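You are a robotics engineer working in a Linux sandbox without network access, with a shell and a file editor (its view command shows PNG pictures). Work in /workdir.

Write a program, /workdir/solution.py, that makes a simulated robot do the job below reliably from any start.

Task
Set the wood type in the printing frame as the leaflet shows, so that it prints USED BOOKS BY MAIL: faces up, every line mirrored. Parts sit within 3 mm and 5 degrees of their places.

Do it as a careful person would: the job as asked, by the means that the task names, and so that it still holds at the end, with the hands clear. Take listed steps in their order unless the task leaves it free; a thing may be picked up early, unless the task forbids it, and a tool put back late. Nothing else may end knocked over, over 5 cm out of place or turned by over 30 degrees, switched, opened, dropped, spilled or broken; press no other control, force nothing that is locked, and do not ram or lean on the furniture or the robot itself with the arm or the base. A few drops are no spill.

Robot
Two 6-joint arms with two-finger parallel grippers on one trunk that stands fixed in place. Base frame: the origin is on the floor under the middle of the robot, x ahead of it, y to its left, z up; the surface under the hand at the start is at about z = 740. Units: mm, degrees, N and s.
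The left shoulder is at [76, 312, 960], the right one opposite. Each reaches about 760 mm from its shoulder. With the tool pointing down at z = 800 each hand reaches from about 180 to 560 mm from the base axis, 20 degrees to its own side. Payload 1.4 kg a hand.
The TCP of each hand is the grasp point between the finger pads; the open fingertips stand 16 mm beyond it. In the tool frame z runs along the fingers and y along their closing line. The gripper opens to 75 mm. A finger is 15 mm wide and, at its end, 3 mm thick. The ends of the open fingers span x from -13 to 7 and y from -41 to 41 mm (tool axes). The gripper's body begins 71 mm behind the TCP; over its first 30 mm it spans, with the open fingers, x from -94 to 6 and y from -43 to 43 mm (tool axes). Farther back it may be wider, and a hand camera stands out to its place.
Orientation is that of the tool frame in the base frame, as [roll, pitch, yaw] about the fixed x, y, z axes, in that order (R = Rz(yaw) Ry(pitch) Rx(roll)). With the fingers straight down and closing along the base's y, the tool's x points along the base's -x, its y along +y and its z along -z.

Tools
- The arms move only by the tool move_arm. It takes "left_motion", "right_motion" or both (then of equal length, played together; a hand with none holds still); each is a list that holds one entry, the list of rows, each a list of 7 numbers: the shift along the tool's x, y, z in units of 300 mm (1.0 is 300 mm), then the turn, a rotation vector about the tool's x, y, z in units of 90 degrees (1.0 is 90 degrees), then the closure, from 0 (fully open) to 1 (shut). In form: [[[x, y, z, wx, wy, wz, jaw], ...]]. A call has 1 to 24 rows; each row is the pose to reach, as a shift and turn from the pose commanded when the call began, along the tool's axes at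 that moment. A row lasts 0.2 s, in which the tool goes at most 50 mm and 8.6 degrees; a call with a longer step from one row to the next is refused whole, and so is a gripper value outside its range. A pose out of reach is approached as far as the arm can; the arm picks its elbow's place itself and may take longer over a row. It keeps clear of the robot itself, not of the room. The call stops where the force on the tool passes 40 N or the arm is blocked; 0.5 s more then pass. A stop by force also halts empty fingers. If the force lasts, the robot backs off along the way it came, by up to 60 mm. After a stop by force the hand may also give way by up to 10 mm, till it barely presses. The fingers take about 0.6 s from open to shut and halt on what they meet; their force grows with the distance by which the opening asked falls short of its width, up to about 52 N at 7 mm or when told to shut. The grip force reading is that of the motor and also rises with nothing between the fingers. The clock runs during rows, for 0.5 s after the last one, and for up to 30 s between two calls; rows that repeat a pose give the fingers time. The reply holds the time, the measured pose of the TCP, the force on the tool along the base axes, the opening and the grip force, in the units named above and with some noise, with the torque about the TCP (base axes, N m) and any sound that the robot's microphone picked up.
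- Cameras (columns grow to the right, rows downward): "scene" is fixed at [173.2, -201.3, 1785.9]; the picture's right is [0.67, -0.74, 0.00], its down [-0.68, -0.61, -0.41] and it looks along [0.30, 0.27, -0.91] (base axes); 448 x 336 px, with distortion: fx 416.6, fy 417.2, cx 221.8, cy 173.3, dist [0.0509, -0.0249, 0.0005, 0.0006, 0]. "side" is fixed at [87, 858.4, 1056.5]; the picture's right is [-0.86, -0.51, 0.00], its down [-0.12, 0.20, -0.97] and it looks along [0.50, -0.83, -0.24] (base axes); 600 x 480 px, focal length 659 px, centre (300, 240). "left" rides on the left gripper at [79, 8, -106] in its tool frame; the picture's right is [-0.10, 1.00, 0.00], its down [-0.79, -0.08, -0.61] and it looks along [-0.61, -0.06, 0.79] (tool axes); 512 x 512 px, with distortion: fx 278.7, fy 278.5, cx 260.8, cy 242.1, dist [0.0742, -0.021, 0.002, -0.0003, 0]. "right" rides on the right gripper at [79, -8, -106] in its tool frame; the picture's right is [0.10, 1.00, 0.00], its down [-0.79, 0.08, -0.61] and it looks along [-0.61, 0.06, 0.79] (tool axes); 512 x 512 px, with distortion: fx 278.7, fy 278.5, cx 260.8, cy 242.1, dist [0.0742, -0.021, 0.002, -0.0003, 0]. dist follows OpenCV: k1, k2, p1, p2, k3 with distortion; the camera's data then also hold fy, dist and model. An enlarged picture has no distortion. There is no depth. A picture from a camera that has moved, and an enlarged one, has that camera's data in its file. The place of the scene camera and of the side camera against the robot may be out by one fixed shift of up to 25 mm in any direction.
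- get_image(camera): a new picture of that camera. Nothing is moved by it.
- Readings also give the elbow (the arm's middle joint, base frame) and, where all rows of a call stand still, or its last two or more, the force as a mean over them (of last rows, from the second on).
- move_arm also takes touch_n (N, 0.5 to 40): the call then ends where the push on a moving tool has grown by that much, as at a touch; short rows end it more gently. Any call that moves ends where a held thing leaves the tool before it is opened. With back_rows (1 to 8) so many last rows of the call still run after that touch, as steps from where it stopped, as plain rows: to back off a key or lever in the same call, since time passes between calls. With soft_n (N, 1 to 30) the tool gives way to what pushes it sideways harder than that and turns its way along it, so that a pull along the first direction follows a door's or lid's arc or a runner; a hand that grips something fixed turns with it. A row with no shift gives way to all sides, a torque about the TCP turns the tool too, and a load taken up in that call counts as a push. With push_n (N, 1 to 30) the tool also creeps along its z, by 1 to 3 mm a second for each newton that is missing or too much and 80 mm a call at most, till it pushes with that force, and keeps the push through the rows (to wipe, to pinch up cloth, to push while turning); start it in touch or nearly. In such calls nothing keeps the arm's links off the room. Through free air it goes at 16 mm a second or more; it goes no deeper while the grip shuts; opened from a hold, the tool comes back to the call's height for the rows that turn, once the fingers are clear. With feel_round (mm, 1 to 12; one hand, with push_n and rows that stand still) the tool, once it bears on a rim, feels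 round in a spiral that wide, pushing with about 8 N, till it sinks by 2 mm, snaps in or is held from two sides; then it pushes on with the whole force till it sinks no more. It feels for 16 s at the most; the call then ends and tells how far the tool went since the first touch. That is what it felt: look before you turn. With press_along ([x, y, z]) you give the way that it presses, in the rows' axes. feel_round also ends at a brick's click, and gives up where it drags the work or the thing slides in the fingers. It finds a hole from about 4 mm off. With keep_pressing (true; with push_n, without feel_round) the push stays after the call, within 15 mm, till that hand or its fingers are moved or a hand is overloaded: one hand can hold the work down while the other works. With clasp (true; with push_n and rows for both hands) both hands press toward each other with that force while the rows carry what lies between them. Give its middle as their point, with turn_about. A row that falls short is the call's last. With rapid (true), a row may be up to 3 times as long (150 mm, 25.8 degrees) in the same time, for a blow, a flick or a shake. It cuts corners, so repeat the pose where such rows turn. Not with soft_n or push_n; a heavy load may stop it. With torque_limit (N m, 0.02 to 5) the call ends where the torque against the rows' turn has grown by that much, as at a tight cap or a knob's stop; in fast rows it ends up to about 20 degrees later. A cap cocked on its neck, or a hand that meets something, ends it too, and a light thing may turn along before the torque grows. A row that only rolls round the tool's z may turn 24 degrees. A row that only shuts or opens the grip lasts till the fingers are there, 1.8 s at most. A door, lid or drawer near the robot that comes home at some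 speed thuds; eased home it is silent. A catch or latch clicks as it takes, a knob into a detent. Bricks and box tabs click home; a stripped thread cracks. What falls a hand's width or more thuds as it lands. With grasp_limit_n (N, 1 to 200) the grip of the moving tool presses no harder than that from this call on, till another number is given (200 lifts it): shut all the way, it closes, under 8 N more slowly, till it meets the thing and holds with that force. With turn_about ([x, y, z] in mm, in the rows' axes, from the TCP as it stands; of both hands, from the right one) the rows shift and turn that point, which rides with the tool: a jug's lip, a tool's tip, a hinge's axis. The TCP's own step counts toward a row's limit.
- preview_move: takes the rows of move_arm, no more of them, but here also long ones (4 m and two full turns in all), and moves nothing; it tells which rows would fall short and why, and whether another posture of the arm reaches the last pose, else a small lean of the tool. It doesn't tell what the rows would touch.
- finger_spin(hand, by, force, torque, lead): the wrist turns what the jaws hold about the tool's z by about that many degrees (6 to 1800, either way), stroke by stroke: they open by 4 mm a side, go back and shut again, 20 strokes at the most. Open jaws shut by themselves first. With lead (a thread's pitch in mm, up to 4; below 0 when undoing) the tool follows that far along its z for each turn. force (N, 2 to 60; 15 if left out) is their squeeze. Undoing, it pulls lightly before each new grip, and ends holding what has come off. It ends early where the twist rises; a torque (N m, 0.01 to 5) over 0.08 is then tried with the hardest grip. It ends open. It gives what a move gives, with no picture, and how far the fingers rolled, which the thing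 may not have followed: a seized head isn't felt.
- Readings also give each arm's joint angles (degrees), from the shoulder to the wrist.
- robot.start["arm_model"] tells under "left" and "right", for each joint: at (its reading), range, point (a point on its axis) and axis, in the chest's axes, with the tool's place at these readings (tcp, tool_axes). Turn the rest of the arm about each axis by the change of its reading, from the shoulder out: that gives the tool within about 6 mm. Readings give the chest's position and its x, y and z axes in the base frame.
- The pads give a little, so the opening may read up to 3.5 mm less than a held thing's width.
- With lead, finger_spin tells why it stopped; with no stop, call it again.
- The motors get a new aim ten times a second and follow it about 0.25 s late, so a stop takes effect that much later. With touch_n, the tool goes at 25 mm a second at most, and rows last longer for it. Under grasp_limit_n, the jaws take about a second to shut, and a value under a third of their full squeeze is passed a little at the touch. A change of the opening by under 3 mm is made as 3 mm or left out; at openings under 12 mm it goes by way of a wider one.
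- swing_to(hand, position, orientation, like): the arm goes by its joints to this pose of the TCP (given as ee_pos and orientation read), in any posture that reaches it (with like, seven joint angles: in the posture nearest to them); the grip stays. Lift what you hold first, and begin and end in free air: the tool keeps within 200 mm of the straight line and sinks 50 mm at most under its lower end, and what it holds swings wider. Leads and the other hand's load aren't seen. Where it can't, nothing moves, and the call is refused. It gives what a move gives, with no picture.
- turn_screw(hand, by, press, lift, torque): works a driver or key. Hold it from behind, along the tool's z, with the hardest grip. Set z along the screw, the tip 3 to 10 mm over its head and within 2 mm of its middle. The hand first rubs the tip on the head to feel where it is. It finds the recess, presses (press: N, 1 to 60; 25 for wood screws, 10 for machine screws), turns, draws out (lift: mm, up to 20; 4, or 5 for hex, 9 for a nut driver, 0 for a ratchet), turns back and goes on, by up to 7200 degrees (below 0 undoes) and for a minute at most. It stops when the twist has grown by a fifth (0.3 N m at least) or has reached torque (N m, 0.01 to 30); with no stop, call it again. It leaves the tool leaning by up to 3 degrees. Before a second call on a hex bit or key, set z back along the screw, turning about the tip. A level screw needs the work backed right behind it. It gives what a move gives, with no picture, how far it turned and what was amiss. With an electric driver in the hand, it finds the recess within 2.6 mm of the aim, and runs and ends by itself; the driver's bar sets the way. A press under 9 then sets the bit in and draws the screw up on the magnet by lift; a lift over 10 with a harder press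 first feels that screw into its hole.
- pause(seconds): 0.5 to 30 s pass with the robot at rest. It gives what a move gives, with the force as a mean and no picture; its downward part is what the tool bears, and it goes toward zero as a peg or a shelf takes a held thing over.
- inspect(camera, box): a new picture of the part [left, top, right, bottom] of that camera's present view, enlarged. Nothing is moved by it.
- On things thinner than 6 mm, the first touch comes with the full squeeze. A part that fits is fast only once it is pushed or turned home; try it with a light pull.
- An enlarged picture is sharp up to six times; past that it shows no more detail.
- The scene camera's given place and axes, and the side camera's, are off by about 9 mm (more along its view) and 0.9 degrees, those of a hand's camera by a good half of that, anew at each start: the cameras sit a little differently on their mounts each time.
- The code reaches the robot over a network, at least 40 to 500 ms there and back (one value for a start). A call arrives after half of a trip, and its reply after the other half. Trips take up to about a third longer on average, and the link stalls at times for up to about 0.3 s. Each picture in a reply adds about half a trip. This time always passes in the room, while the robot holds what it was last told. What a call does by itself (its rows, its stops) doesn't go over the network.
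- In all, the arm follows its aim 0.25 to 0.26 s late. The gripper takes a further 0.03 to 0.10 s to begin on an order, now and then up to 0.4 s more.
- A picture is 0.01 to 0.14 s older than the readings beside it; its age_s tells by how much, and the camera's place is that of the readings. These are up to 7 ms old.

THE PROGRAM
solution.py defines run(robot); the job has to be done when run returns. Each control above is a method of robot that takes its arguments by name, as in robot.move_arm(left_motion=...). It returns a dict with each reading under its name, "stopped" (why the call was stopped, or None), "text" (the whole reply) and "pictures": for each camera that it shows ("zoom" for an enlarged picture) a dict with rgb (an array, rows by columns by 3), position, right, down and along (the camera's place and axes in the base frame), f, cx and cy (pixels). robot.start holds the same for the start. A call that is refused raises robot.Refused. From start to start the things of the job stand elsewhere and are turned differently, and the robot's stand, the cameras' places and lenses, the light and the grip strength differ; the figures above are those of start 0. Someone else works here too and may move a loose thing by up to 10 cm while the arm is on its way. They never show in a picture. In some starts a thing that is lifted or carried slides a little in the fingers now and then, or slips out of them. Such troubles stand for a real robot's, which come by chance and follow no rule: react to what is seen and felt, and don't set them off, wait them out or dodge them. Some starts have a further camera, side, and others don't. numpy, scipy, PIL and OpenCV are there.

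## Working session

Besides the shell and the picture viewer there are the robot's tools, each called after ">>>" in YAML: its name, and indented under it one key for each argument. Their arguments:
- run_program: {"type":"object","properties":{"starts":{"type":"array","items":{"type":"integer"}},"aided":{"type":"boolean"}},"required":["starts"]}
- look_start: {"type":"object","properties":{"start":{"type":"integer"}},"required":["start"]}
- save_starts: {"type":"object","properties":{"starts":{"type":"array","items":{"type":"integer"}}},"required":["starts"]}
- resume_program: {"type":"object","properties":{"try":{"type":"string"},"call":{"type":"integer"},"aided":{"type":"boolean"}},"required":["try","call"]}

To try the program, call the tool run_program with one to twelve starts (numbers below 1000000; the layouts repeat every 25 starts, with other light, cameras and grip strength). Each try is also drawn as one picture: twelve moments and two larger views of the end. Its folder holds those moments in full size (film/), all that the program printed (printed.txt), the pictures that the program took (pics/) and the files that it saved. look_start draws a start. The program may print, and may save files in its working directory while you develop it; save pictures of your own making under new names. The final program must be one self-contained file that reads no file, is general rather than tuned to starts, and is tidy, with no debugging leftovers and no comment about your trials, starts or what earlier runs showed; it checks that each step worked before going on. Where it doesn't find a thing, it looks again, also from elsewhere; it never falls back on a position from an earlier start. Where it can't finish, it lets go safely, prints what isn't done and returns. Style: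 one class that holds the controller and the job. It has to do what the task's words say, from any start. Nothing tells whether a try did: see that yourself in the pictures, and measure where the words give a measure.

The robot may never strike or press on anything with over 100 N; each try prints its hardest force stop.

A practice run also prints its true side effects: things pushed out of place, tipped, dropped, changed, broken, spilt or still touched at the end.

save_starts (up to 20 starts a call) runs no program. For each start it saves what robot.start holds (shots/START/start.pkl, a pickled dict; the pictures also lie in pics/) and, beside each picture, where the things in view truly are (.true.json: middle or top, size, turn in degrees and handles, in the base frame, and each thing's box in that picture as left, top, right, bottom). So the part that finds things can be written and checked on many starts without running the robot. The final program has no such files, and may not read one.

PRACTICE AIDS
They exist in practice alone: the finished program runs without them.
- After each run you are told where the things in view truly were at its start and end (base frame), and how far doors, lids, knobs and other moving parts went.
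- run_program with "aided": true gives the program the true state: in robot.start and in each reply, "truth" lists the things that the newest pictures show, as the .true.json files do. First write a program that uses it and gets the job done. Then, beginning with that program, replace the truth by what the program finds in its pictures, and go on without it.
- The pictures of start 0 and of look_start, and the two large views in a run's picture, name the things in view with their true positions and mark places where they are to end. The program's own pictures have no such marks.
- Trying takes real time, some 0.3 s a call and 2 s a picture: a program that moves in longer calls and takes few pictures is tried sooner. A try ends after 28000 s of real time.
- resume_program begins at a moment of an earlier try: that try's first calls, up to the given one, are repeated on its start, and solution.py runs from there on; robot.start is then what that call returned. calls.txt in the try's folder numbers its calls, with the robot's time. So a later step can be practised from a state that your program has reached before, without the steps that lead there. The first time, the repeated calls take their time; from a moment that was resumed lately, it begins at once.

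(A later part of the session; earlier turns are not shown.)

>>> run_program:
  starts: [300,303,307,310,314,317]
  aided: false

```text
start 300: the program ran to its end; ended at 1549 s after 825 calls; force stops 0; side effects: none; picture: runs/062_start300/film.png
truly, at the start (base frame, mm): printing frame middle [530.0, 22.0, 749.0], turned 3.0 degrees; star block middle [635.0, 320.0, 756.0], turned -89.0 degrees; letter u block middle [555.0, 320.0, 756.0], turned -91.0 degrees; letter s block middle [475.0, 248.0, 756.0], turned -90.0 degrees; letter e block middle [555.0, 392.0, 756.0], turned -88.0 degrees; letter d block middle [475.0, -260.0, 756.0], turned -89.0 degrees; star block middle [635.0, -188.0, 756.0], turned -89.0 degrees; large letter b block middle [475.0, 392.0, 756.0], turned -87.0 degrees; large letter o block middle [555.0, -188.0, 756.0], turned -94.0 degrees; large letter o block middle [555.0, 248.0, 756.0], turned -95.0 degrees; large letter k block middle [475.0, -332.0, 756.0], turned -86.0 degrees; large letter s block middle [635.0, 392.0, 756.0], turned -89.0 degrees; letter b block middle [475.0, 320.0, 756.0], turned -87.0 degrees; letter y block middle [475.0, -188.0, 756.0], turned -92.0 degrees; blank block middle [528.0, -275.0, 754.0], turned 12.0 degrees; letter m block middle [635.0, 248.0, 756.0], turned -93.0 degrees
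truly, at the end (base frame, mm): printing frame middle [525.0, 21.0, 749.0], turned 2.0 degrees; star block middle [456.0, 78.0, 758.0], turned -178.0 degrees; letter u block middle [558.0, 81.0, 758.0], turned 2.0 degrees; letter s block middle [532.0, 80.0, 758.0], turned 2.0 degrees; letter e block middle [510.0, 79.0, 758.0], turned 2.0 degrees; letter d block middle [486.0, 78.0, 758.0], turned 2.0 degrees; star block middle [588.0, 82.0, 758.0], turned -178.0 degrees; large letter b block middle [592.0, 24.0, 758.0], turned 2.0 degrees; large letter o block middle [558.0, 23.0, 758.0], turned -178.0 degrees; large letter o block middle [522.0, 21.0, 758.0], turned -178.0 degrees; large letter k block middle [488.0, 20.0, 758.0], turned 2.0 degrees; large letter s block middle [457.0, 19.0, 758.0], turned 2.0 degrees; letter b block middle [595.0, -36.0, 758.0], turned 2.0 degrees; letter y block middle [570.0, -36.0, 758.0], turned 2.0 degrees; blank block middle [549.0, -36.0, 756.0], turned 2.0 degrees; letter m block middle [525.0, -37.0, 758.0], turned 2.0 degrees
The type is set, and the frame stands 6 mm from where it stood.

start 303: the program ran to its end; ended at 1767 s after 851 calls; force stops 0; side effects: none; picture: runs/062_start303/film.png
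truly, at the start (base frame, mm): printing frame middle [518.0, 66.0, 749.0], turned 64.0 degrees; star block middle [631.0, 371.0, 756.0], turned -88.0 degrees; letter u block middle [535.0, 397.0, 756.0], turned -9.0 degrees; letter s block middle [472.0, 297.0, 756.0], turned -90.0 degrees; letter e block middle [550.0, 442.0, 756.0], turned -87.0 degrees; letter d block middle [475.0, -210.0, 756.0], turned -89.0 degrees; star block middle [635.0, -138.0, 756.0], turned -89.0 degrees; large letter b block middle [470.0, 441.0, 756.0], turned -86.0 degrees; large letter o block middle [555.0, -138.0, 756.0], turned -94.0 degrees; large letter o block middle [552.0, 298.0, 756.0], turned -94.0 degrees; large letter k block middle [475.0, -282.0, 756.0], turned -86.0 degrees; large letter s block middle [630.0, 443.0, 756.0], turned -88.0 degrees; letter b block middle [471.0, 369.0, 756.0], turned -87.0 degrees; letter y block middle [475.0, -138.0, 756.0], turned -92.0 degrees; blank block middle [526.0, -217.0, 754.0], turned 136.0 degrees; letter m block middle [632.0, 299.0, 756.0], turned -92.0 degrees
truly, at the end (base frame, mm): printing frame middle [517.0, 67.0, 749.0], turned 59.0 degrees; star block middle [432.0, 41.0, 758.0], turned -121.0 degrees; letter u block middle [485.0, 128.0, 758.0], turned 59.0 degrees; letter s block middle [472.0, 105.0, 758.0], turned 59.0 degrees; letter e block middle [460.0, 86.0, 758.0], turned 59.0 degrees; letter d block middle [447.0, 66.0, 758.0], turned 59.0 degrees; star block middle [501.0, 153.0, 758.0], turned -121.0 degrees; large letter b block middle [552.0, 124.0, 758.0], turned 59.0 degrees; large letter o block middle [534.0, 95.0, 758.0], turned -120.0 degrees; large letter o block middle [515.0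, 64.0, 758.0], turned -121.0 degrees; large letter k block middle [498.0, 35.0, 758.0], turned 59.0 degrees; large letter s block middle [481.0, 9.0, 758.0], turned 59.0 degrees; letter b block middle [603.0, 95.0, 758.0], turned 59.0 degrees; letter y block middle [590.0, 73.0, 758.0], turned 59.0 degrees; blank block middle [579.0, 56.0, 756.0], turned 59.0 degrees; letter m block middle [566.0, 35.0, 758.0], turned 59.0 degrees
Taking stock again: the left arm stopped: stopped in row 3 (left hand): the arm was blocked; the commanded pose is now the measured one.
The type is set, and the frame stands 1 mm from where it stood.

start 307: the program ran to its end; ended at 1480 s after 722 calls; force stops 0; side effects: none; picture: runs/062_start307/film.png
truly, at the start (base frame, mm): printing frame middle [521.0, 1.0, 749.0], turned -75.0 degrees; star block middle [635.0, 270.0, 756.0], turned -89.0 degrees; letter u block middle [543.0, 293.0, 756.0], turned -109.0 degrees; letter s block middle [475.0, 198.0, 756.0], turned -90.0 degrees; letter e block middle [555.0, 342.0, 756.0], turned -88.0 degrees; letter d block middle [468.0, -301.0, 756.0], turned -91.0 degrees; star block middle [631.0, -235.0, 756.0], turned -91.0 degrees; large letter b block middle [475.0, 342.0, 756.0], turned -87.0 degrees; large letter o block middle [551.0, -232.0, 756.0], turned -97.0 degrees; large letter o block middle [555.0, 198.0, 756.0], turned -95.0 degrees; large letter k block middle [466.0, -373.0, 756.0], turned -88.0 degrees; large letter s block middle [635.0, 342.0, 756.0], turned -89.0 degrees; letter b block middle [475.0, 270.0, 756.0], turned -87.0 degrees; letter y block middle [471.0, -229.0, 756.0], turned -94.0 degrees; blank block middle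 [554.0, -329.0, 754.0], turned 26.0 degrees; letter m block middle [635.0, 198.0, 756.0], turned -93.0 degrees
truly, at the end (base frame, mm): printing frame middle [505.0, 4.0, 749.0], turned -74.0 degrees; star block middle [543.0, 84.0, 758.0], turned -74.0 degrees; letter u block middle [571.0, -14.0, 758.0], turned -74.0 degrees; letter s block middle [564.0, 11.0, 758.0], turned -74.0 degrees; letter e block middle [558.0, 33.0, 758.0], turned -74.0 degrees; letter d block middle [551.0, 56.0, 758.0], turned -74.0 degrees; star block middle [579.0, -43.0, 758.0], turned -74.0 degrees; large letter b block middle [522.0, -59.0, 758.0], turned -74.0 degrees; large letter o block middle [504.0, 7.0, 758.0], turned -74.0 degrees; large letter o block middle [513.0, -27.0, 758.0], turned -74.0 degrees; large letter k block middle [494.0, 40.0, 758.0], turned -74.0 degrees; large letter s block middle [486.0, 70.0, 758.0], turned -74.0 degrees; letter b block middle [467.0, -79.0, 758.0], turned -75.0 degrees; letter y block middle [460.0, -55.0, 758.0], turned -75.0 degrees; blank block middle [455.0, -35.0, 756.0], turned 105.0 degrees; letter m block middle [449.0, -11.0, 758.0], turned -74.0 degrees
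The type is set, and the frame stands 15 mm from where it stood.

start 310: the program ran to its end; ended at 1754 s after 845 calls; force stops 0; side effects: none; picture: runs/062_start310/film.png
truly, at the start (base frame, mm): printing frame middle [525.0, -19.0, 749.0], turned -112.0 degrees; star block middle [635.0, 270.0, 756.0], turned -89.0 degrees; letter u block middle [555.0, 270.0, 756.0], turned -91.0 degrees; letter s block middle [475.0, 198.0, 756.0], turned -90.0 degrees; letter e block middle [555.0, 342.0, 756.0], turned -88.0 degrees; letter d block middle [475.0, -310.0, 756.0], turned -89.0 degrees; star block middle [635.0, -238.0, 756.0], turned -89.0 degrees; large letter b block middle [475.0, 342.0, 756.0], turned -87.0 degrees; large letter o block middle [555.0, -238.0, 756.0], turned -94.0 degrees; large letter o block middle [555.0, 198.0, 756.0], turned -95.0 degrees; large letter k block middle [475.0, -382.0, 756.0], turned -86.0 degrees; large letter s block middle [635.0, 342.0, 756.0], turned -89.0 degrees; letter b block middle [475.0, 270.0, 756.0], turned -87.0 degrees; letter y block middle [475.0, -238.0, 756.0], turned -92.0 degrees; blank block middle [585.0, -291.0, 754.0], turned -134.0 degrees; letter m block middle [635.0, 198.0, 756.0], turned -93.0 degrees
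truly, at the end (base frame, mm): printing frame middle [515.0, -17.0, 749.0], turned -113.0 degrees; star block middle [595.0, 20.0, 758.0], turned -113.0 degrees; letter u block middle [555.0, -74.0, 758.0], turned -113.0 degrees; letter s block middle [565.0, -50.0, 758.0], turned -113.0 degrees; letter e block middle [574.0, -29.0, 758.0], turned -113.0 degrees; letter d block middle [583.0, -7.0, 758.0], turned -113.0 degrees; star block middle [543.0, -102.0, 758.0], turned -113.0 degrees; large letter b block middle [490.0, -77.0, 758.0], turned -113.0 degrees; large letter o block middle [503.0, -47.0, 758.0], turned -113.0 degrees; large letter o block middle [517.0, -15.0, 758.0], turned -113.0 degrees; large letter k block middle [530.0, 17.0, 758.0], turned -113.0 degrees; large letter s block middle [542.0, 45.0, 758.0], turned -113.0 degrees; letter b block middle [434.0, -59.0, 758.0], turned -113.0 degrees; letter y block middle [444.0, -36.0, 758.0], turned -113.0 degrees; blank block middle [451.0, -17.0, 756.0], turned -113.0 degrees; letter m block middle [461.0, 6.0, 758.0], turned -113.0 degrees
Taking stock again: the I block cannot be gripped.
The type is set, and the frame stands 9 mm from where it stood.

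start 314: the program ran to its end; ended at 1720 s after 824 calls; force stops 0; side effects: none; picture: runs/062_start314/film.png
truly, at the start (base frame, mm): printing frame middle [516.0, 75.0, 749.0], turned -131.0 degrees; star block middle [632.0, 363.0, 756.0], turned -88.0 degrees; letter u block middle [552.0, 361.0, 756.0], turned -90.0 degrees; letter s block middle [474.0, 287.0, 756.0], turned -89.0 degrees; letter e block middle [550.0, 432.0, 756.0], turned -86.0 degrees; letter d block middle [473.0, -205.0, 756.0], turned -89.0 degrees; star block middle [633.0, -133.0, 756.0], turned -89.0 degrees; large letter b block middle [470.0, 430.0, 756.0], turned -85.0 degrees; large letter o block middle [553.0, -133.0, 756.0], turned -94.0 degrees; large letter o block middle [554.0, 289.0, 756.0], turned -93.0 degrees; large letter k block middle [473.0, -277.0, 756.0], turned -86.0 degrees; large letter s block middle [630.0, 435.0, 756.0], turned -88.0 degrees; letter b block middle [472.0, 358.0, 756.0], turned -86.0 degrees; letter y block middle [473.0, -133.0, 756.0], turned -92.0 degrees; blank block middle [532.0, -216.0, 754.0], turned -147.0 degrees; letter m block middle [634.0, 291.0, 756.0], turned -92.0 degrees
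truly, at the end (base frame, mm): printing frame middle [511.0, 73.0, 749.0], turned -132.0 degrees; star block middle [598.0, 84.0, 758.0], turned -132.0 degrees; letter u block middle [530.0, 7.0, 758.0], turned -132.0 degrees; letter s block middle [547.0, 27.0, 758.0], turned -132.0 degrees; letter e block middle [562.0, 43.0, 758.0], turned -132.0 degrees; letter d block middle [578.0, 62.0, 758.0], turned -132.0 degrees; star block middle [510.0, -15.0, 758.0], turned -132.0 degrees; large letter b block middle [466.0, 24.0, 758.0], turned -132.0 degrees; large letter o block middle [488.0, 49.0, 758.0], turned -132.0 degrees; large letter o block middle [513.0, 76.0, 758.0], turned -131.0 degrees; large letter k block middle [535.0, 101.0, 758.0], turned -132.0 degrees; large letter s block middle [556.0, 125.0, 758.0], turned -132.0 degrees; letter b block middle [420.0, 60.0, 758.0], turned -132.0 degrees; letter y block middle [437.0, 79.0, 758.0], turned -132.0 degrees; blank block middle [450.0, 95.0, 756.0], turned -132.0 degrees; letter m block middle [467.0, 113.0, 758.0], turned -132.0 degrees
Taking stock again: the blank block cannot be brought over its slot.
The type is set, and the frame stands 6 mm from where it stood.

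start 317: the program ran to its end; ended at 1664 s after 846 calls; force stops 0; side effects: none; picture: runs/062_start317/film.png
truly, at the start (base frame, mm): printing frame middle [504.0, -33.0, 749.0], turned 18.0 degrees; star block middle [635.0, 270.0, 756.0], turned -89.0 degrees; letter u block middle [555.0, 270.0, 756.0], turned -91.0 degrees; letter s block middle [475.0, 198.0, 756.0], turned -90.0 degrees; letter e block middle [555.0, 342.0, 756.0], turned -88.0 degrees; letter d block middle [475.0, -310.0, 756.0], turned -89.0 degrees; star block middle [635.0, -238.0, 756.0], turned -89.0 degrees; large letter b block middle [475.0, 342.0, 756.0], turned -87.0 degrees; large letter o block middle [555.0, -238.0, 756.0], turned -94.0 degrees; large letter o block middle [555.0, 198.0, 756.0], turned -95.0 degrees; large letter k block middle [475.0, -382.0, 756.0], turned -86.0 degrees; large letter s block middle [635.0, 342.0, 756.0], turned -89.0 degrees; letter b block middle [475.0, 270.0, 756.0], turned -87.0 degrees; letter y block middle [475.0, -238.0, 756.0], turned -92.0 degrees; blank block middle [525.0, -285.0, 754.0], turned 61.0 degrees; letter m block middle [635.0, 198.0, 756.0], turned -93.0 degrees
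truly, at the end (base frame, mm): printing frame middle [490.0, -32.0, 749.0], turned 18.0 degrees; star block middle [409.0, 3.0, 758.0], turned -162.0 degrees; letter u block middle [505.0, 35.0, 758.0], turned 18.0 degrees; letter s block middle [481.0, 26.0, 758.0], turned 18.0 degrees; letter e block middle [459.0, 20.0, 758.0], turned 18.0 degrees; letter d block middle [437.0, 12.0, 758.0], turned 18.0 degrees; star block middle [534.0, 45.0, 758.0], turned -162.0 degrees; large letter b block middle [554.0, -11.0, 758.0], turned 18.0 degrees; large letter o block middle [521.0, -22.0, 758.0], turned -162.0 degrees; large letter o block middle [487.0, -33.0, 758.0], turned -162.0 degrees; large letter k block middle [455.0, -43.0, 758.0], turned 18.0 degrees; large letter s block middle [425.0, -53.0, 758.0], turned 18.0 degrees; letter b block middle [574.0, -67.0, 758.0], turned 18.0 degrees; letter y block middle [549.0, -74.0, 758.0], turned 18.0 degrees; blank block middle [530.0, -80.0, 756.0], turned 18.0 degrees; letter m block middle [507.0, -88.0, 758.0], turned 18.0 degrees
The type is set, and the frame stands 13 mm from where it stood.
```

```bash
cd /workdir && cat dev/measure.py | head -50; cat dev/lia.py; python3 dev/lia.py 062_start300 062_start303 062_start307 062_start310 062_start314 062_start317
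```

```text
# measure.py < file with "NAME: truth-at-end text" lines: worst miss of the listed blocks against their slots
import re,sys,numpy as np
LINES=[(58.6,"*DESU*",(32,27,21,24,28,32),''),(0.,"SKOOB",(29,33,35,35,32),'large '),(-58.6,"LIAM YB",(22,13,29,34,15,26,25),'')]
slots=[]
for y,L,W,p in LINES:
    for k,(c,w) in enumerate(zip(L,W)):
        slots.append(({'*':'star',' ':'blank'}.get(c,p+'letter '+c.lower())+' block',sum(W[:k])+w/2-82,y,c))
for line in sys.stdin:
    if ':' not in line: continue
    name,text=line.split(':',1)
    it=[(m[0].strip(),np.array(eval(m[1])),float(m[2])) for m in re.findall(r'([a-z ]+) middle (\[.*?\]), turned (-?[\d.]+)',text)]
    F=it[0]; a=np.radians(F[2]); R=np.array([[np.cos(a),np.sin(a)],[-np.sin(a),np.cos(a)]]); w=[]; used=set()
    for n,p,t in it[1:]:
        q=R@(p-F[1])[:2]; s=min((s for s in slots if s[0]==n),key=lambda s:np.hypot(*(q-s[1:3]))); used.add(s)
        m=180 if s[3] in '*O ' else 360
        w.append((np.hypot(*(q-s[1:3])),abs((t-F[2]+m/2)%m-m/2),abs(p[2]-(756 if s[3]==' ' else 758))))
    print(name,len(used),'blocks; worst mm, deg, height',np.max(w,0).round(1))
# the close-up of the I slot from each run's last check
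import sys,glob,cv2,numpy as np
ims=[]
for run in sys.argv[1:]:
    fs=sorted(glob.glob(f'/workdir/runs/{run}/pics/*_zoom.png'),key=lambda f:int(f.split('/')[-1].split('_')[0]))
    im=cv2.imread(fs[-6]); h,w=im.shape[:2]; s=min(h,w); im=im[(h-s)//2:(h+s)//2,(w-s)//2:(w+s)//2]
    im=cv2.resize(np.clip(im*1.3,0,255).astype(np.uint8),(460,460),interpolation=cv2.INTER_AREA); cv2.putText(im,run[9:],(5,22),0,.8,(255,0,255),2); ims.append(im)
while len(ims)%3: ims.append(ims[0]*0)
cv2.imwrite('/workdir/tmp/show.png',np.vstack([np.hstack(ims[i:i+3]) for i in range(0,len(ims),3)]))
```

View /workdir/tmp/show.png

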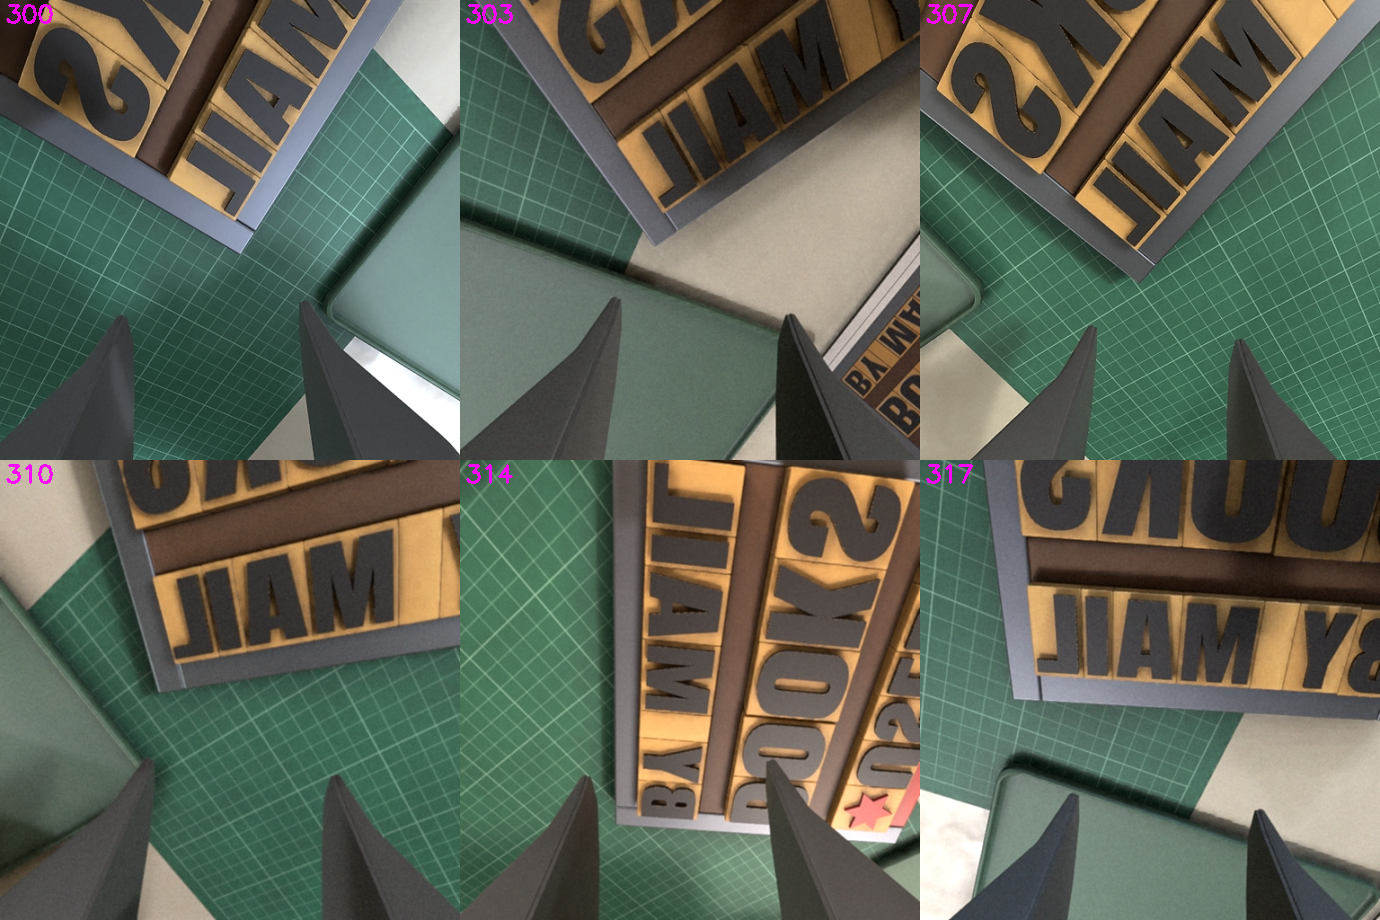

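```bash
cd /workdir && ls runs/062_start300 && grep -rl "truly" runs/062_start300 2>/dev/null | head
```

```text
calls.txt
film
film.png
pics
printed.txt
solution.py
runs/062_start300/solution.py
```

```bash
cd /workdir && cp solution.py tmp/solution_062.py && rm -rf tmp/src_062 && cp -r src tmp/src_062 && cat > tmp/t062.txt <<'EOF'
300: printing frame middle [525.0, 21.0, 749.0], turned 2.0 degrees; star block middle [456.0, 78.0, 758.0], turned -178.0 degrees; letter u block middle [558.0, 81.0, 758.0], turned 2.0 degrees; letter s block middle [532.0, 80.0, 758.0], turned 2.0 degrees; letter e block middle [510.0, 79.0, 758.0], turned 2.0 degrees; letter d block middle [486.0, 78.0, 758.0], turned 2.0 degrees; star block middle [588.0, 82.0, 758.0], turned -178.0 degrees; large letter b block middle [592.0, 24.0, 758.0], turned 2.0 degrees; large letter o block middle [558.0, 23.0, 758.0], turned -178.0 degrees; large letter o block middle [522.0, 21.0, 758.0], turned -178.0 degrees; large letter k block middle [488.0, 20.0, 758.0], turned 2.0 degrees; large letter s block middle [457.0, 19.0, 758.0], turned 2.0 degrees; letter b block middle [595.0, -36.0, 758.0], turned 2.0 degrees; letter y block middle [570.0, -36.0, 758.0], turned 2.0 degrees; blank block middle [549.0, -36.0, 756.0], turned 2.0 degrees; letter m block middle [525.0, -37.0, 758.0], turned 2.0 degrees
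303: printing frame middle [517.0, 67.0, 749.0], turned 59.0 degrees; star block middle [432.0, 41.0, 758.0], turned -121.0 degrees; letter u block middle [485.0, 128.0, 758.0], turned 59.0 degrees; letter s block middle [472.0, 105.0, 758.0], turned 59.0 degrees; letter e block middle [460.0, 86.0, 758.0], turned 59.0 degrees; letter d block middle [447.0, 66.0, 758.0], turned 59.0 degrees; star block middle [501.0, 153.0, 758.0], turned -121.0 degrees; large letter b block middle [552.0, 124.0, 758.0], turned 59.0 degrees; large letter o block middle [534.0, 95.0, 758.0], turned -120.0 degrees; large letter o block middle [515.0, 64.0, 758.0], turned -121.0 degrees; large letter k block middle [498.0, 35.0, 758.0], turned 59.0 degrees; large letter s block middle [481.0, 9.0, 758.0], turned 59.0 degrees; letter b block middle [603.0, 95.0, 758.0], turned 59.0 degrees; letter y block middle [590.0, 73.0, 758.0], turned 59.0 degrees; blank block middle [579.0, 56.0, 756.0], turned 59.0 degrees; letter m block middle [566.0, 35.0, 758.0], turned 59.0 degrees
307: printing frame middle [505.0, 4.0, 749.0], turned -74.0 degrees; star block middle [543.0, 84.0, 758.0], turned -74.0 degrees; letter u block middle [571.0, -14.0, 758.0], turned -74.0 degrees; letter s block middle [564.0, 11.0, 758.0], turned -74.0 degrees; letter e block middle [558.0, 33.0, 758.0], turned -74.0 degrees; letter d block middle [551.0, 56.0, 758.0], turned -74.0 degrees; star block middle [579.0, -43.0, 758.0], turned -74.0 degrees; large letter b block middle [522.0, -59.0, 758.0], turned -74.0 degrees; large letter o block middle [504.0, 7.0, 758.0], turned -74.0 degrees; large letter o block middle [513.0, -27.0, 758.0], turned -74.0 degrees; large letter k block middle [494.0, 40.0, 758.0],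 turned -74.0 degrees; large letter s block middle [486.0, 70.0, 758.0], turned -74.0 degrees; letter b block middle [467.0, -79.0, 758.0], turned -75.0 degrees; letter y block middle [460.0, -55.0, 758.0], turned -75.0 degrees; blank block middle [455.0, -35.0, 756.0], turned 105.0 degrees; letter m block middle [449.0, -11.0, 758.0], turned -74.0 degrees
310: printing frame middle [515.0, -17.0, 749.0], turned -113.0 degrees; star block middle [595.0, 20.0, 758.0], turned -113.0 degrees; letter u block middle [555.0, -74.0, 758.0], turned -113.0 degrees; letter s block middle [565.0, -50.0, 758.0], turned -113.0 degrees; letter e block middle [574.0, -29.0, 758.0], turned -113.0 degrees; letter d block middle [583.0, -7.0, 758.0], turned -113.0 degrees; star block middle [543.0, -102.0, 758.0], turned -113.0 degrees; large letter b block middle [490.0, -77.0, 758.0], turned -113.0 degrees; large letter o block middle [503.0, -47.0, 758.0], turned -113.0 degrees; large letter o block middle [517.0, -15.0, 758.0], turned -113.0 degrees; large letter k block middle [530.0, 17.0, 758.0], turned -113.0 degrees; large letter s block middle [542.0, 45.0, 758.0], turned -113.0 degrees; letter b block middle [434.0, -59.0, 758.0], turned -113.0 degrees; letter y block middle [444.0, -36.0, 758.0], turned -113.0 degrees; blank block middle [451.0, -17.0, 756.0], turned -113.0 degrees; letter m block middle [461.0, 6.0, 758.0], turned -113.0 degrees
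314: printing frame middle [511.0, 73.0, 749.0], turned -132.0 degrees; star block middle [598.0, 84.0, 758.0], turned -132.0 degrees; letter u block middle [530.0, 7.0, 758.0], turned -132.0 degrees; letter s block middle [547.0, 27.0, 758.0], turned -132.0 degrees; letter e block middle [562.0, 43.0, 758.0], turned -132.0 degrees; letter d block middle [578.0, 62.0, 758.0], turned -132.0 degrees; star block middle [510.0, -15.0, 758.0], turned -132.0 degrees; large letter b block middle [466.0, 24.0, 758.0], turned -132.0 degrees; large letter o block middle [488.0, 49.0, 758.0], turned -132.0 degrees; large letter o block middle [513.0, 76.0, 758.0], turned -131.0 degrees; large letter k block middle [535.0, 101.0, 758.0], turned -132.0 degrees; large letter s block middle [556.0, 125.0, 758.0], turned -132.0 degrees; letter b block middle [420.0, 60.0, 758.0], turned -132.0 degrees; letter y block middle [437.0, 79.0, 758.0], turned -132.0 degrees; blank block middle [450.0, 95.0, 756.0], turned -132.0 degrees; letter m block middle [467.0, 113.0, 758.0], turned -132.0 degrees
317: printing frame middle [490.0, -32.0, 749.0], turned 18.0 degrees; star block middle [409.0, 3.0, 758.0], turned -162.0 degrees; letter u block middle [505.0, 35.0, 758.0], turned 18.0 degrees; letter s block middle [481.0, 26.0, 758.0], turned 18.0 degrees; letter e block middle [459.0, 20.0, 758.0], turned 18.0 degrees; letter d block middle [437.0, 12.0, 758.0], turned 18.0 degrees; star block middle [534.0, 45.0, 758.0], turned -162.0 degrees; large letter b block middle [554.0, -11.0, 758.0], turned 18.0 degrees; large letter o block middle [521.0, -22.0, 758.0], turned -162.0 degrees; large letter o block middle [487.0, -33.0, 758.0], turned -162.0 degrees; large letter k block middle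 [455.0, -43.0, 758.0], turned 18.0 degrees; large letter s block middle [425.0, -53.0, 758.0], turned 18.0 degrees; letter b block middle [574.0, -67.0, 758.0], turned 18.0 degrees; letter y block middle [549.0, -74.0, 758.0], turned 18.0 degrees; blank block middle [530.0, -80.0, 756.0], turned 18.0 degrees; letter m block middle [507.0, -88.0, 758.0], turned 18.0 degrees
EOF
python3 dev/measure.py < tmp/t062.txt
```

```text
300 15 blocks; worst mm, deg, height [1.7 0.  0. ]
303 15 blocks; worst mm, deg, height [1.5 1.  0. ]
307 15 blocks; worst mm, deg, height [1.3 1.  0. ]
310 15 blocks; worst mm, deg, height [1.5 0.  0. ]
314 15 blocks; worst mm, deg, height [1.8 1.  0. ]
317 15 blocks; worst mm, deg, height [1.4 0.  0. ]
```

>>> run_program:
  starts: [301,305,312,319,321,324]
  aided: false

```text
start 301: the program ran to its end; ended at 1634 s after 792 calls; force stops 0; side effects: none; picture: runs/063_start301/film.png
truly, at the start (base frame, mm): printing frame middle [520.0, 99.0, 749.0], turned 114.0 degrees; star block middle [635.0, 370.0, 756.0], turned -89.0 degrees; letter u block middle [536.0, 348.0, 756.0], turned 88.0 degrees; letter s block middle [475.0, 298.0, 756.0], turned -90.0 degrees; letter e block middle [555.0, 442.0, 756.0], turned -88.0 degrees; letter d block middle [475.0, -210.0, 756.0], turned -89.0 degrees; star block middle [635.0, -138.0, 756.0], turned -89.0 degrees; large letter b block middle [475.0, 442.0, 756.0], turned -87.0 degrees; large letter o block middle [555.0, -138.0, 756.0], turned -94.0 degrees; large letter o block middle [555.0, 298.0, 756.0], turned -95.0 degrees; large letter k block middle [475.0, -282.0, 756.0], turned -86.0 degrees; large letter s block middle [635.0, 442.0, 756.0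], turned -89.0 degrees; letter b block middle [475.0, 370.0, 756.0], turned -87.0 degrees; letter y block middle [475.0, -138.0, 756.0], turned -92.0 degrees; blank block middle [555.0, -210.0, 754.0], turned -89.0 degrees; letter m block middle [635.0, 298.0, 756.0], turned -93.0 degrees
truly, at the end (base frame, mm): printing frame middle [511.0, 96.0, 749.0], turned 114.0 degrees; star block middle [484.0, 12.0, 758.0], turned -66.0 degrees; letter u block middle [442.0, 106.0, 758.0], turned 114.0 degrees; letter s block middle [453.0, 82.0, 758.0], turned 114.0 degrees; letter e block middle [462.0, 61.0, 758.0], turned 114.0 degrees; letter d block middle [472.0, 39.0, 758.0], turned 114.0 degrees; star block middle [430.0, 133.0, 758.0], turned -66.0 degrees; large letter b block middle [484.0, 156.0, 758.0], turned 114.0 degrees; large letter o block middle [498.0, 125.0, 758.0], turned -66.0 degrees; large letter o block middle [513.0, 94.0, 758.0], turned -66.0 degrees; large letter k block middle [526.0, 62.0, 758.0], turned 114.0 degrees; large letter s block middle [539.0, 34.0, 758.0], turned 114.0 degrees; letter b block middle [536.0, 184.0, 758.0], turned 114.0 degrees; letter y block middle [547.0, 161.0, 758.0], turned 114.0 degrees; blank block middle [555.0, 142.0, 756.0], turned -66.0 degrees; letter m block middle [565.0, 120.0, 758.0], turned 114.0 degrees
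The type is set, and the frame stands 10 mm from where it stood.

start 305: the program ran to its end; ended at 1703 s after 846 calls; force stops 0; side effects: none; picture: runs/063_start305/film.png
truly, at the start (base frame, mm): printing frame middle [525.0, 8.0, 749.0], turned -152.0 degrees; star block middle [635.0, 270.0, 756.0], turned -89.0 degrees; letter u block middle [530.0, 288.0, 756.0], turned 93.0 degrees; letter s block middle [475.0, 198.0, 756.0], turned -90.0 degrees; letter e block middle [555.0, 342.0, 756.0], turned -88.0 degrees; letter d block middle [468.0, -302.0, 756.0], turned -91.0 degrees; star block middle [632.0, -238.0, 756.0], turned -91.0 degrees; large letter b block middle [475.0, 342.0, 756.0], turned -87.0 degrees; large letter o block middle [552.0, -234.0, 756.0], turned -97.0 degrees; large letter o block middle [555.0, 198.0, 756.0], turned -95.0 degrees; large letter k block middle [465.0, -374.0, 756.0], turned -89.0 degrees; large letter s block middle [635.0, 342.0, 756.0], turned -89.0 degrees; letter b block middle [475.0, 270.0, 756.0], turned -87.0 degrees; letter y block middle [472.0, -231.0, 756.0], turned -94.0 degrees; blank block middle [548.0, -306.0, 754.0], turned -92.0 degrees; letter m block middle [635.0, 198.0, 756.0], turned -93.0 degrees
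truly, at the end (base frame, mm): printing frame middle [517.0, 10.0, 749.0], turned -154.0 degrees; star block middle [484.0, -72.0, 758.0], turned -154.0 degrees; letter u block middle [510.0, -59.0, 758.0], turned -154.0 degrees; letter s block middle [534.0, -47.0, 758.0], turned -154.0 degrees; letter e block middle [554.0, -37.0, 758.0], turned -154.0 degrees; letter d block middle [575.0, -27.0, 758.0], turned -154.0 degrees; star block middle [602.0, -14.0, 758.0], turned -154.0 degrees; large letter b block middle [457.0, -20.0, 758.0], turned -154.0 degrees; large letter o block middle [487.0, -5.0, 758.0], turned -154.0 degrees; large letter o block middle [520.0, 11.0, 758.0], turned -154.0 degrees; large letter k block middle [550.0, 27.0, 758.0], turned -154.0 degrees; large letter s block middle [578.0, 40.0, 758.0], turned -154.0 degrees; letter b block middle [428.0, 31.0, 758.0], turned -154.0 degrees; letter y block middle [451.0, 42.0, 758.0], turned -154.0 degrees; blank block middle [470.0, 51.0, 756.0], turned -154.0 degrees; letter m block middle [491.0, 62.0, 758.0], turned -154.0 degrees
Taking stock again: the blank block is no longer where it lay.
The type is set, and the frame stands 9 mm from where it stood.

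start 312: the program ran to its end; ended at 1749 s after 828 calls; force stops 0; side effects: none; picture: runs/063_start312/film.png
truly, at the start (base frame, mm): printing frame middle [583.0, -41.0, 749.0], turned 90.0 degrees; star block middle [635.0, 220.0, 756.0], turned -89.0 degrees; letter u block middle [555.0, 220.0, 756.0], turned -91.0 degrees; letter s block middle [475.0, 148.0, 756.0], turned -90.0 degrees; letter e block middle [555.0, 292.0, 756.0], turned -88.0 degrees; letter d block middle [475.0, -360.0, 756.0], turned -89.0 degrees; star block middle [635.0, -288.0, 756.0], turned -89.0 degrees; large letter b block middle [475.0, 292.0, 756.0], turned -87.0 degrees; large letter o block middle [555.0, -288.0, 756.0], turned -94.0 degrees; large letter o block middle [555.0, 148.0, 756.0], turned -95.0 degrees; large letter k block middle [475.0, -432.0, 756.0], turned -86.0 degrees; large letter s block middle [635.0, 292.0, 756.0], turned -89.0 degrees; letter b block middle [475.0, 220.0, 756.0], turned -87.0 degrees; letter y block middle [475.0, -288.0, 756.0], turned -92.0 degrees; blank block middle [538.0, -340.0, 754.0], turned -120.0 degrees; letter m block middle [635.0, 148.0, 756.0], turned -93.0 degrees
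truly, at the end (base frame, mm): printing frame middle [569.0, -41.0, 749.0], turned 93.0 degrees; star block middle [506.0, 22.0, 758.0], turned -87.0 degrees; letter u block middle [508.0, -8.0, 758.0], turned 93.0 degrees; letter s block middle [510.0, -34.0, 758.0], turned 94.0 degrees; letter e block middle [511.0, -58.0, 758.0], turned 93.0 degrees; letter d block middle [512.0, -82.0, 758.0], turned 93.0 degrees; star block middle [513.0, -111.0, 758.0], turned -87.0 degrees; large letter b block middle [565.0, 24.0, 758.0], turned 93.0 degrees; large letter o block middle [569.0, -44.0, 758.0], turned -87.0 degrees; large letter o block middle [567.0, -9.0, 758.0], turned -87.0 degrees; large letter k block middle [570.0, -78.0, 758.0], turned 93.0 degrees; large letter s block middle [572.0, -109.0, 758.0], turned 93.0 degrees; letter b block middle [623.0, 32.0, 758.0], turned 93.0 degrees; letter y block middle [625.0, 6.0, 758.0], turned 93.0 degrees; blank block middle [626.0, -14.0, 756.0], turned -87.0 degrees; letter m block middle [627.0, -39.0, 758.0], turned 93.0 degrees
Taking stock again: the right arm stopped: stopped in row 3 (right hand): the arm was blocked; the commanded pose is now the measured one.
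The type is set, and the frame stands 16 mm from where it stood.

start 319: the program ran to its end; ended at 1656 s after 848 calls; force stops 0; side effects: none; picture: runs/063_start319/film.png
truly, at the start (base frame, mm): printing frame middle [510.0, -2.0, 749.0], turned -18.0 degrees; star block middle [635.0, 270.0, 756.0], turned -89.0 degrees; letter u block middle [555.0, 270.0, 756.0], turned -91.0 degrees; letter s block middle [475.0, 198.0, 756.0], turned -90.0 degrees; letter e block middle [555.0, 342.0, 756.0], turned -88.0 degrees; letter d block middle [475.0, -310.0, 756.0], turned -89.0 degrees; star block middle [635.0, -238.0, 756.0], turned -89.0 degrees; large letter b block middle [475.0, 342.0, 756.0], turned -87.0 degrees; large letter o block middle [555.0, -238.0, 756.0], turned -94.0 degrees; large letter o block middle [555.0, 198.0, 756.0], turned -95.0 degrees; large letter k block middle [475.0, -382.0, 756.0], turned -86.0 degrees; large letter s block middle [635.0, 342.0, 756.0], turned -89.0 degrees; letter b block middle [475.0, 270.0, 756.0], turned -87.0 degrees; letter y block middle [475.0, -238.0, 756.0], turned -92.0 degrees; blank block middle [561.0, -323.0, 754.0], turned -56.0 degrees; letter m block middle [635.0, 198.0, 756.0], turned -93.0 degrees
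truly, at the end (base frame, mm): printing frame middle [507.0, -8.0, 749.0], turned -19.0 degrees; star block middle [588.0, 27.0, 758.0], turned -19.0 degrees; letter u block middle [560.0, 36.0, 758.0], turned -19.0 degrees; letter s block middle [535.0, 44.0, 758.0], turned -19.0 degrees; letter e block middle [514.0, 51.0, 758.0], turned -19.0 degrees; letter d block middle [491.0, 59.0, 758.0], turned -19.0 degrees; star block middle [463.0, 69.0, 758.0], turned -19.0 degrees; large letter b block middle [571.0, -29.0, 758.0], turned -19.0 degrees; large letter o block middle [504.0, -7.0, 758.0], turned -19.0 degrees; large letter o block middle [539.0, -19.0, 758.0], turned -19.0 degrees; large letter k block middle [472.0, 4.0, 758.0], turned -19.0 degrees; large letter s block middle [443.0, 14.0, 758.0], turned -19.0 degrees; letter b block middle [553.0, -86.0, 758.0], turned -19.0 degrees; letter y block middle [529.0, -78.0, 758.0], turned -19.0 degrees; blank block middle [510.0, -71.0, 756.0], turned -19.0 degrees; letter m block middle [487.0, -63.0, 758.0], turned -19.0 degrees
Taking stock again: the views of the frame do not agree.
The type is set, and the frame stands 6 mm from where it stood.

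start 321: the program ran to its end; ended at 1732 s after 844 calls; force stops 0; side effects: none; picture: runs/063_start321/film.png
truly, at the start (base frame, mm): printing frame middle [540.0, -45.0, 749.0], turned 13.0 degrees; star block middle [635.0, 270.0, 756.0], turned -89.0 degrees; letter u block middle [529.0, 293.0, 756.0], turned -102.0 degrees; letter s block middle [475.0, 198.0, 756.0], turned -90.0 degrees; letter e block middle [555.0, 342.0, 756.0], turned -88.0 degrees; letter d block middle [475.0, -310.0, 756.0], turned -89.0 degrees; star block middle [635.0, -238.0, 756.0], turned -89.0 degrees; large letter b block middle [475.0, 342.0, 756.0], turned -87.0 degrees; large letter o block middle [555.0, -238.0, 756.0], turned -94.0 degrees; large letter o block middle [555.0, 198.0, 756.0], turned -95.0 degrees; large letter k block middle [475.0, -382.0, 756.0], turned -86.0 degrees; large letter s block middle [635.0, 342.0, 756.0], turned -89.0 degrees; letter b block middle [475.0, 270.0, 756.0], turned -87.0 degrees; letter y block middle [475.0, -238.0, 756.0], turned -92.0 degrees; blank block middle [555.0, -310.0, 754.0], turned -89.0 degrees; letter m block middle [635.0, 198.0, 756.0], turned -93.0 degrees
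truly, at the end (base frame, mm): printing frame middle [536.0, -41.0, 749.0], turned 14.0 degrees; star block middle [585.0, 32.0, 758.0], turned -166.0 degrees; letter u block middle [556.0, 24.0, 758.0], turned 14.0 degrees; letter s block middle [531.0, 18.0, 758.0], turned 14.0 degrees; letter e block middle [509.0, 12.0, 758.0], turned 14.0 degrees; letter d block middle [486.0, 7.0, 758.0], turned 14.0 degrees; star block middle [457.0, -1.0, 758.0], turned -166.0 degrees; large letter b block middle [601.0, -25.0, 758.0], turned 14.0 degrees; large letter o block middle [533.0, -41.0, 758.0], turned -166.0 degrees; large letter o block middle [568.0, -33.0, 758.0], turned -166.0 degrees; large letter k block middle [500.0, -50.0, 758.0], turned 14.0 degrees; large letter s block middle [470.0, -57.0, 758.0], turned 14.0 degrees; letter b block middle [617.0, -81.0, 758.0], turned 14.0 degrees; letter y block middle [593.0, -87.0, 758.0], turned 14.0 degrees; blank block middle [573.0, -92.0, 756.0], turned -166.0 degrees; letter m block middle [549.0, -98.0, 758.0], turned 14.0 degrees
Taking stock again: the left arm stopped: stopped in row 5 (left hand): the held thing left the tool; the commanded pose is now the measured one.
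The type is set, and the frame stands 6 mm from where it stood.

start 324: the program ran to its end; ended at 1695 s after 814 calls; force stops 0; side effects: none; picture: runs/063_start324/film.png
truly, at the start (base frame, mm): printing frame middle [574.0, 7.0, 749.0], turned 85.0 degrees; star block middle [635.0, 270.0, 756.0], turned -89.0 degrees; letter u block middle [555.0, 270.0, 756.0], turned -91.0 degrees; letter s block middle [475.0, 198.0, 756.0], turned -90.0 degrees; letter e block middle [555.0, 342.0, 756.0], turned -88.0 degrees; letter d block middle [475.0, -310.0, 756.0], turned -89.0 degrees; star block middle [635.0, -238.0, 756.0], turned -89.0 degrees; large letter b block middle [475.0, 342.0, 756.0], turned -87.0 degrees; large letter o block middle [555.0, -238.0, 756.0], turned -94.0 degrees; large letter o block middle [555.0, 198.0, 756.0], turned -95.0 degrees; large letter k block middle [475.0, -382.0, 756.0], turned -86.0 degrees; large letter s block middle [635.0, 342.0, 756.0], turned -89.0 degrees; letter b block middle [475.0, 270.0, 756.0], turned -87.0 degrees; letter y block middle [475.0, -238.0, 756.0], turned -92.0 degrees; blank block middle [555.0, -310.0, 754.0], turned -89.0 degrees; letter m block middle [635.0, 198.0, 756.0], turned -93.0 degrees
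truly, at the end (base frame, mm): printing frame middle [561.0, 9.0, 749.0], turned 85.0 degrees; star block middle [509.0, 81.0, 758.0], turned -95.0 degrees; letter u block middle [506.0, 51.0, 758.0], turned 85.0 degrees; letter s block middle [504.0, 25.0, 758.0], turned 85.0 degrees; letter e block middle [502.0, 2.0, 758.0], turned 85.0 degrees; letter d block middle [499.0, -22.0, 758.0], turned 84.0 degrees; star block middle [496.0, -52.0, 758.0], turned -96.0 degrees; large letter b block middle [567.0, 74.0, 758.0], turned 85.0 degrees; large letter o block middle [561.0, 6.0, 758.0], turned -95.0 degrees; large letter o block middle [564.0, 41.0, 758.0], turned -95.0 degrees; large letter k block middle [557.0, -28.0, 758.0], turned 85.0 degrees; large letter s block middle [554.0, -59.0, 758.0], turned 85.0 degrees; letter b block middle [626.0, 72.0, 758.0], turned 85.0 degrees; letter y block middle [624.0, 46.0, 758.0], turned 85.0 degrees; blank block middle [622.0, 26.0, 756.0], turned -95.0 degrees; letter m block middle [619.0, 2.0, 758.0], turned 85.0 degrees
The type is set, and the frame stands 15 mm from where it stood.
```

```bash
cd /workdir && cat > tmp/t063.txt <<'EOF'
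301: printing frame middle [511.0, 96.0, 749.0], turned 114.0 degrees; star block middle [484.0, 12.0, 758.0], turned -66.0 degrees; letter u block middle [442.0, 106.0, 758.0], turned 114.0 degrees; letter s block middle [453.0, 82.0, 758.0], turned 114.0 degrees; letter e block middle [462.0, 61.0, 758.0], turned 114.0 degrees; letter d block middle [472.0, 39.0, 758.0], turned 114.0 degrees; star block middle [430.0, 133.0, 758.0], turned -66.0 degrees; large letter b block middle [484.0, 156.0, 758.0], turned 114.0 degrees; large letter o block middle [498.0, 125.0, 758.0], turned -66.0 degrees; large letter o block middle [513.0, 94.0, 758.0], turned -66.0 degrees; large letter k block middle [526.0, 62.0, 758.0], turned 114.0 degrees; large letter s block middle [539.0, 34.0, 758.0], turned 114.0 degrees; letter b block middle [536.0, 184.0, 758.0], turned 114.0 degrees; letter y block middle [547.0, 161.0, 758.0], turned 114.0 degrees; blank block middle [555.0, 142.0, 756.0], turned -66.0 degrees; letter m block middle [565.0, 120.0, 758.0], turned 114.0 degrees
305: printing frame middle [517.0, 10.0, 749.0], turned -154.0 degrees; star block middle [484.0, -72.0, 758.0], turned -154.0 degrees; letter u block middle [510.0, -59.0, 758.0], turned -154.0 degrees; letter s block middle [534.0, -47.0, 758.0], turned -154.0 degrees; letter e block middle [554.0, -37.0, 758.0], turned -154.0 degrees; letter d block middle [575.0, -27.0, 758.0], turned -154.0 degrees; star block middle [602.0, -14.0, 758.0], turned -154.0 degrees; large letter b block middle [457.0, -20.0, 758.0], turned -154.0 degrees; large letter o block middle [487.0, -5.0, 758.0], turned -154.0 degrees; large letter o block middle [520.0, 11.0, 758.0], turned -154.0 degrees; large letter k block middle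 [550.0, 27.0, 758.0], turned -154.0 degrees; large letter s block middle [578.0, 40.0, 758.0], turned -154.0 degrees; letter b block middle [428.0, 31.0, 758.0], turned -154.0 degrees; letter y block middle [451.0, 42.0, 758.0], turned -154.0 degrees; blank block middle [470.0, 51.0, 756.0], turned -154.0 degrees; letter m block middle [491.0, 62.0, 758.0], turned -154.0 degrees
312: printing frame middle [569.0, -41.0, 749.0], turned 93.0 degrees; star block middle [506.0, 22.0, 758.0], turned -87.0 degrees; letter u block middle [508.0, -8.0, 758.0], turned 93.0 degrees; letter s block middle [510.0, -34.0, 758.0], turned 94.0 degrees; letter e block middle [511.0, -58.0, 758.0], turned 93.0 degrees; letter d block middle [512.0, -82.0, 758.0], turned 93.0 degrees; star block middle [513.0, -111.0, 758.0], turned -87.0 degrees; large letter b block middle [565.0, 24.0, 758.0], turned 93.0 degrees; large letter o block middle [569.0, -44.0, 758.0], turned -87.0 degrees; large letter o block middle [567.0, -9.0, 758.0], turned -87.0 degrees; large letter k block middle [570.0, -78.0, 758.0], turned 93.0 degrees; large letter s block middle [572.0, -109.0, 758.0], turned 93.0 degrees; letter b block middle [623.0, 32.0, 758.0], turned 93.0 degrees; letter y block middle [625.0, 6.0, 758.0], turned 93.0 degrees; blank block middle [626.0, -14.0, 756.0], turned -87.0 degrees; letter m block middle [627.0, -39.0, 758.0], turned 93.0 degrees
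319: printing frame middle [507.0, -8.0, 749.0], turned -19.0 degrees; star block middle [588.0, 27.0, 758.0], turned -19.0 degrees; letter u block middle [560.0, 36.0, 758.0], turned -19.0 degrees; letter s block middle [535.0, 44.0, 758.0], turned -19.0 degrees; letter e block middle [514.0, 51.0, 758.0], turned -19.0 degrees; letter d block middle [491.0, 59.0, 758.0], turned -19.0 degrees; star block middle [463.0, 69.0, 758.0], turned -19.0 degrees; large letter b block middle [571.0, -29.0, 758.0], turned -19.0 degrees; large letter o block middle [504.0, -7.0, 758.0], turned -19.0 degrees; large letter o block middle [539.0, -19.0, 758.0], turned -19.0 degrees; large letter k block middle [472.0, 4.0, 758.0], turned -19.0 degrees; large letter s block middle [443.0, 14.0, 758.0], turned -19.0 degrees; letter b block middle [553.0, -86.0, 758.0], turned -19.0 degrees; letter y block middle [529.0, -78.0, 758.0], turned -19.0 degrees; blank block middle [510.0, -71.0, 756.0], turned -19.0 degrees; letter m block middle [487.0, -63.0, 758.0], turned -19.0 degrees
321: printing frame middle [536.0, -41.0, 749.0], turned 14.0 degrees; star block middle [585.0, 32.0, 758.0], turned -166.0 degrees; letter u block middle [556.0, 24.0, 758.0], turned 14.0 degrees; letter s block middle [531.0, 18.0, 758.0], turned 14.0 degrees; letter e block middle [509.0, 12.0, 758.0], turned 14.0 degrees; letter d block middle [486.0, 7.0, 758.0], turned 14.0 degrees; star block middle [457.0, -1.0, 758.0], turned -166.0 degrees; large letter b block middle [601.0, -25.0, 758.0], turned 14.0 degrees; large letter o block middle [533.0, -41.0, 758.0], turned -166.0 degrees; large letter o block middle [568.0, -33.0, 758.0], turned -166.0 degrees; large letter k block middle [500.0, -50.0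, 758.0], turned 14.0 degrees; large letter s block middle [470.0, -57.0, 758.0], turned 14.0 degrees; letter b block middle [617.0, -81.0, 758.0], turned 14.0 degrees; letter y block middle [593.0, -87.0, 758.0], turned 14.0 degrees; blank block middle [573.0, -92.0, 756.0], turned -166.0 degrees; letter m block middle [549.0, -98.0, 758.0], turned 14.0 degrees
324: printing frame middle [561.0, 9.0, 749.0], turned 85.0 degrees; star block middle [509.0, 81.0, 758.0], turned -95.0 degrees; letter u block middle [506.0, 51.0, 758.0], turned 85.0 degrees; letter s block middle [504.0, 25.0, 758.0], turned 85.0 degrees; letter e block middle [502.0, 2.0, 758.0], turned 85.0 degrees; letter d block middle [499.0, -22.0, 758.0], turned 84.0 degrees; star block middle [496.0, -52.0, 758.0], turned -96.0 degrees; large letter b block middle [567.0, 74.0, 758.0], turned 85.0 degrees; large letter o block middle [561.0, 6.0, 758.0], turned -95.0 degrees; large letter o block middle [564.0, 41.0, 758.0], turned -95.0 degrees; large letter k block middle [557.0, -28.0, 758.0], turned 85.0 degrees; large letter s block middle [554.0, -59.0, 758.0], turned 85.0 degrees; letter b block middle [626.0, 72.0, 758.0], turned 85.0 degrees; letter y block middle [624.0, 46.0, 758.0], turned 85.0 degrees; blank block middle [622.0, 26.0, 756.0], turned -95.0 degrees; letter m block middle [619.0, 2.0, 758.0], turned 85.0 degrees
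EOF
python3 dev/measure.py < tmp/t063.txt; python3 dev/lia.py 063_start301 063_start305 063_start312 063_start319 063_start321 063_start324; head -3 runs/063_start312/calls.txt | cut -c1-250; for r in runs/062_* runs/063_*; do echo $r $(grep -c -i "blocked" $r/calls.txt) $(grep -c -i "left the tool" $r/calls.txt) $(grep -c -i "thud" $r/calls.txt); done
```

```text
301 15 blocks; worst mm, deg, height [1.3 0.  0. ]
305 15 blocks; worst mm, deg, height [1.6 0.  0. ]
312 15 blocks; worst mm, deg, height [1.5 1.  0. ]
319 15 blocks; worst mm, deg, height [1.7 0.  0. ]
321 15 blocks; worst mm, deg, height [1.2 0.  0. ]
324 15 blocks; worst mm, deg, height [1.9 1.  0. ]
1 1.4 s move_arm
2 2.5 s move_arm
3 3.5 s move_arm
runs/062_start300 0 0 0
runs/062_start303 0 0 0
runs/062_start307 0 0 0
runs/062_start310 0 0 0
runs/062_start314 0 0 0
runs/062_start317 0 0 0
runs/063_start301 0 0 0
runs/063_start305 0 0 0
runs/063_start312 0 0 0
runs/063_start319 0 0 0
runs/063_start321 0 0 0
runs/063_start324 0 0 0
```

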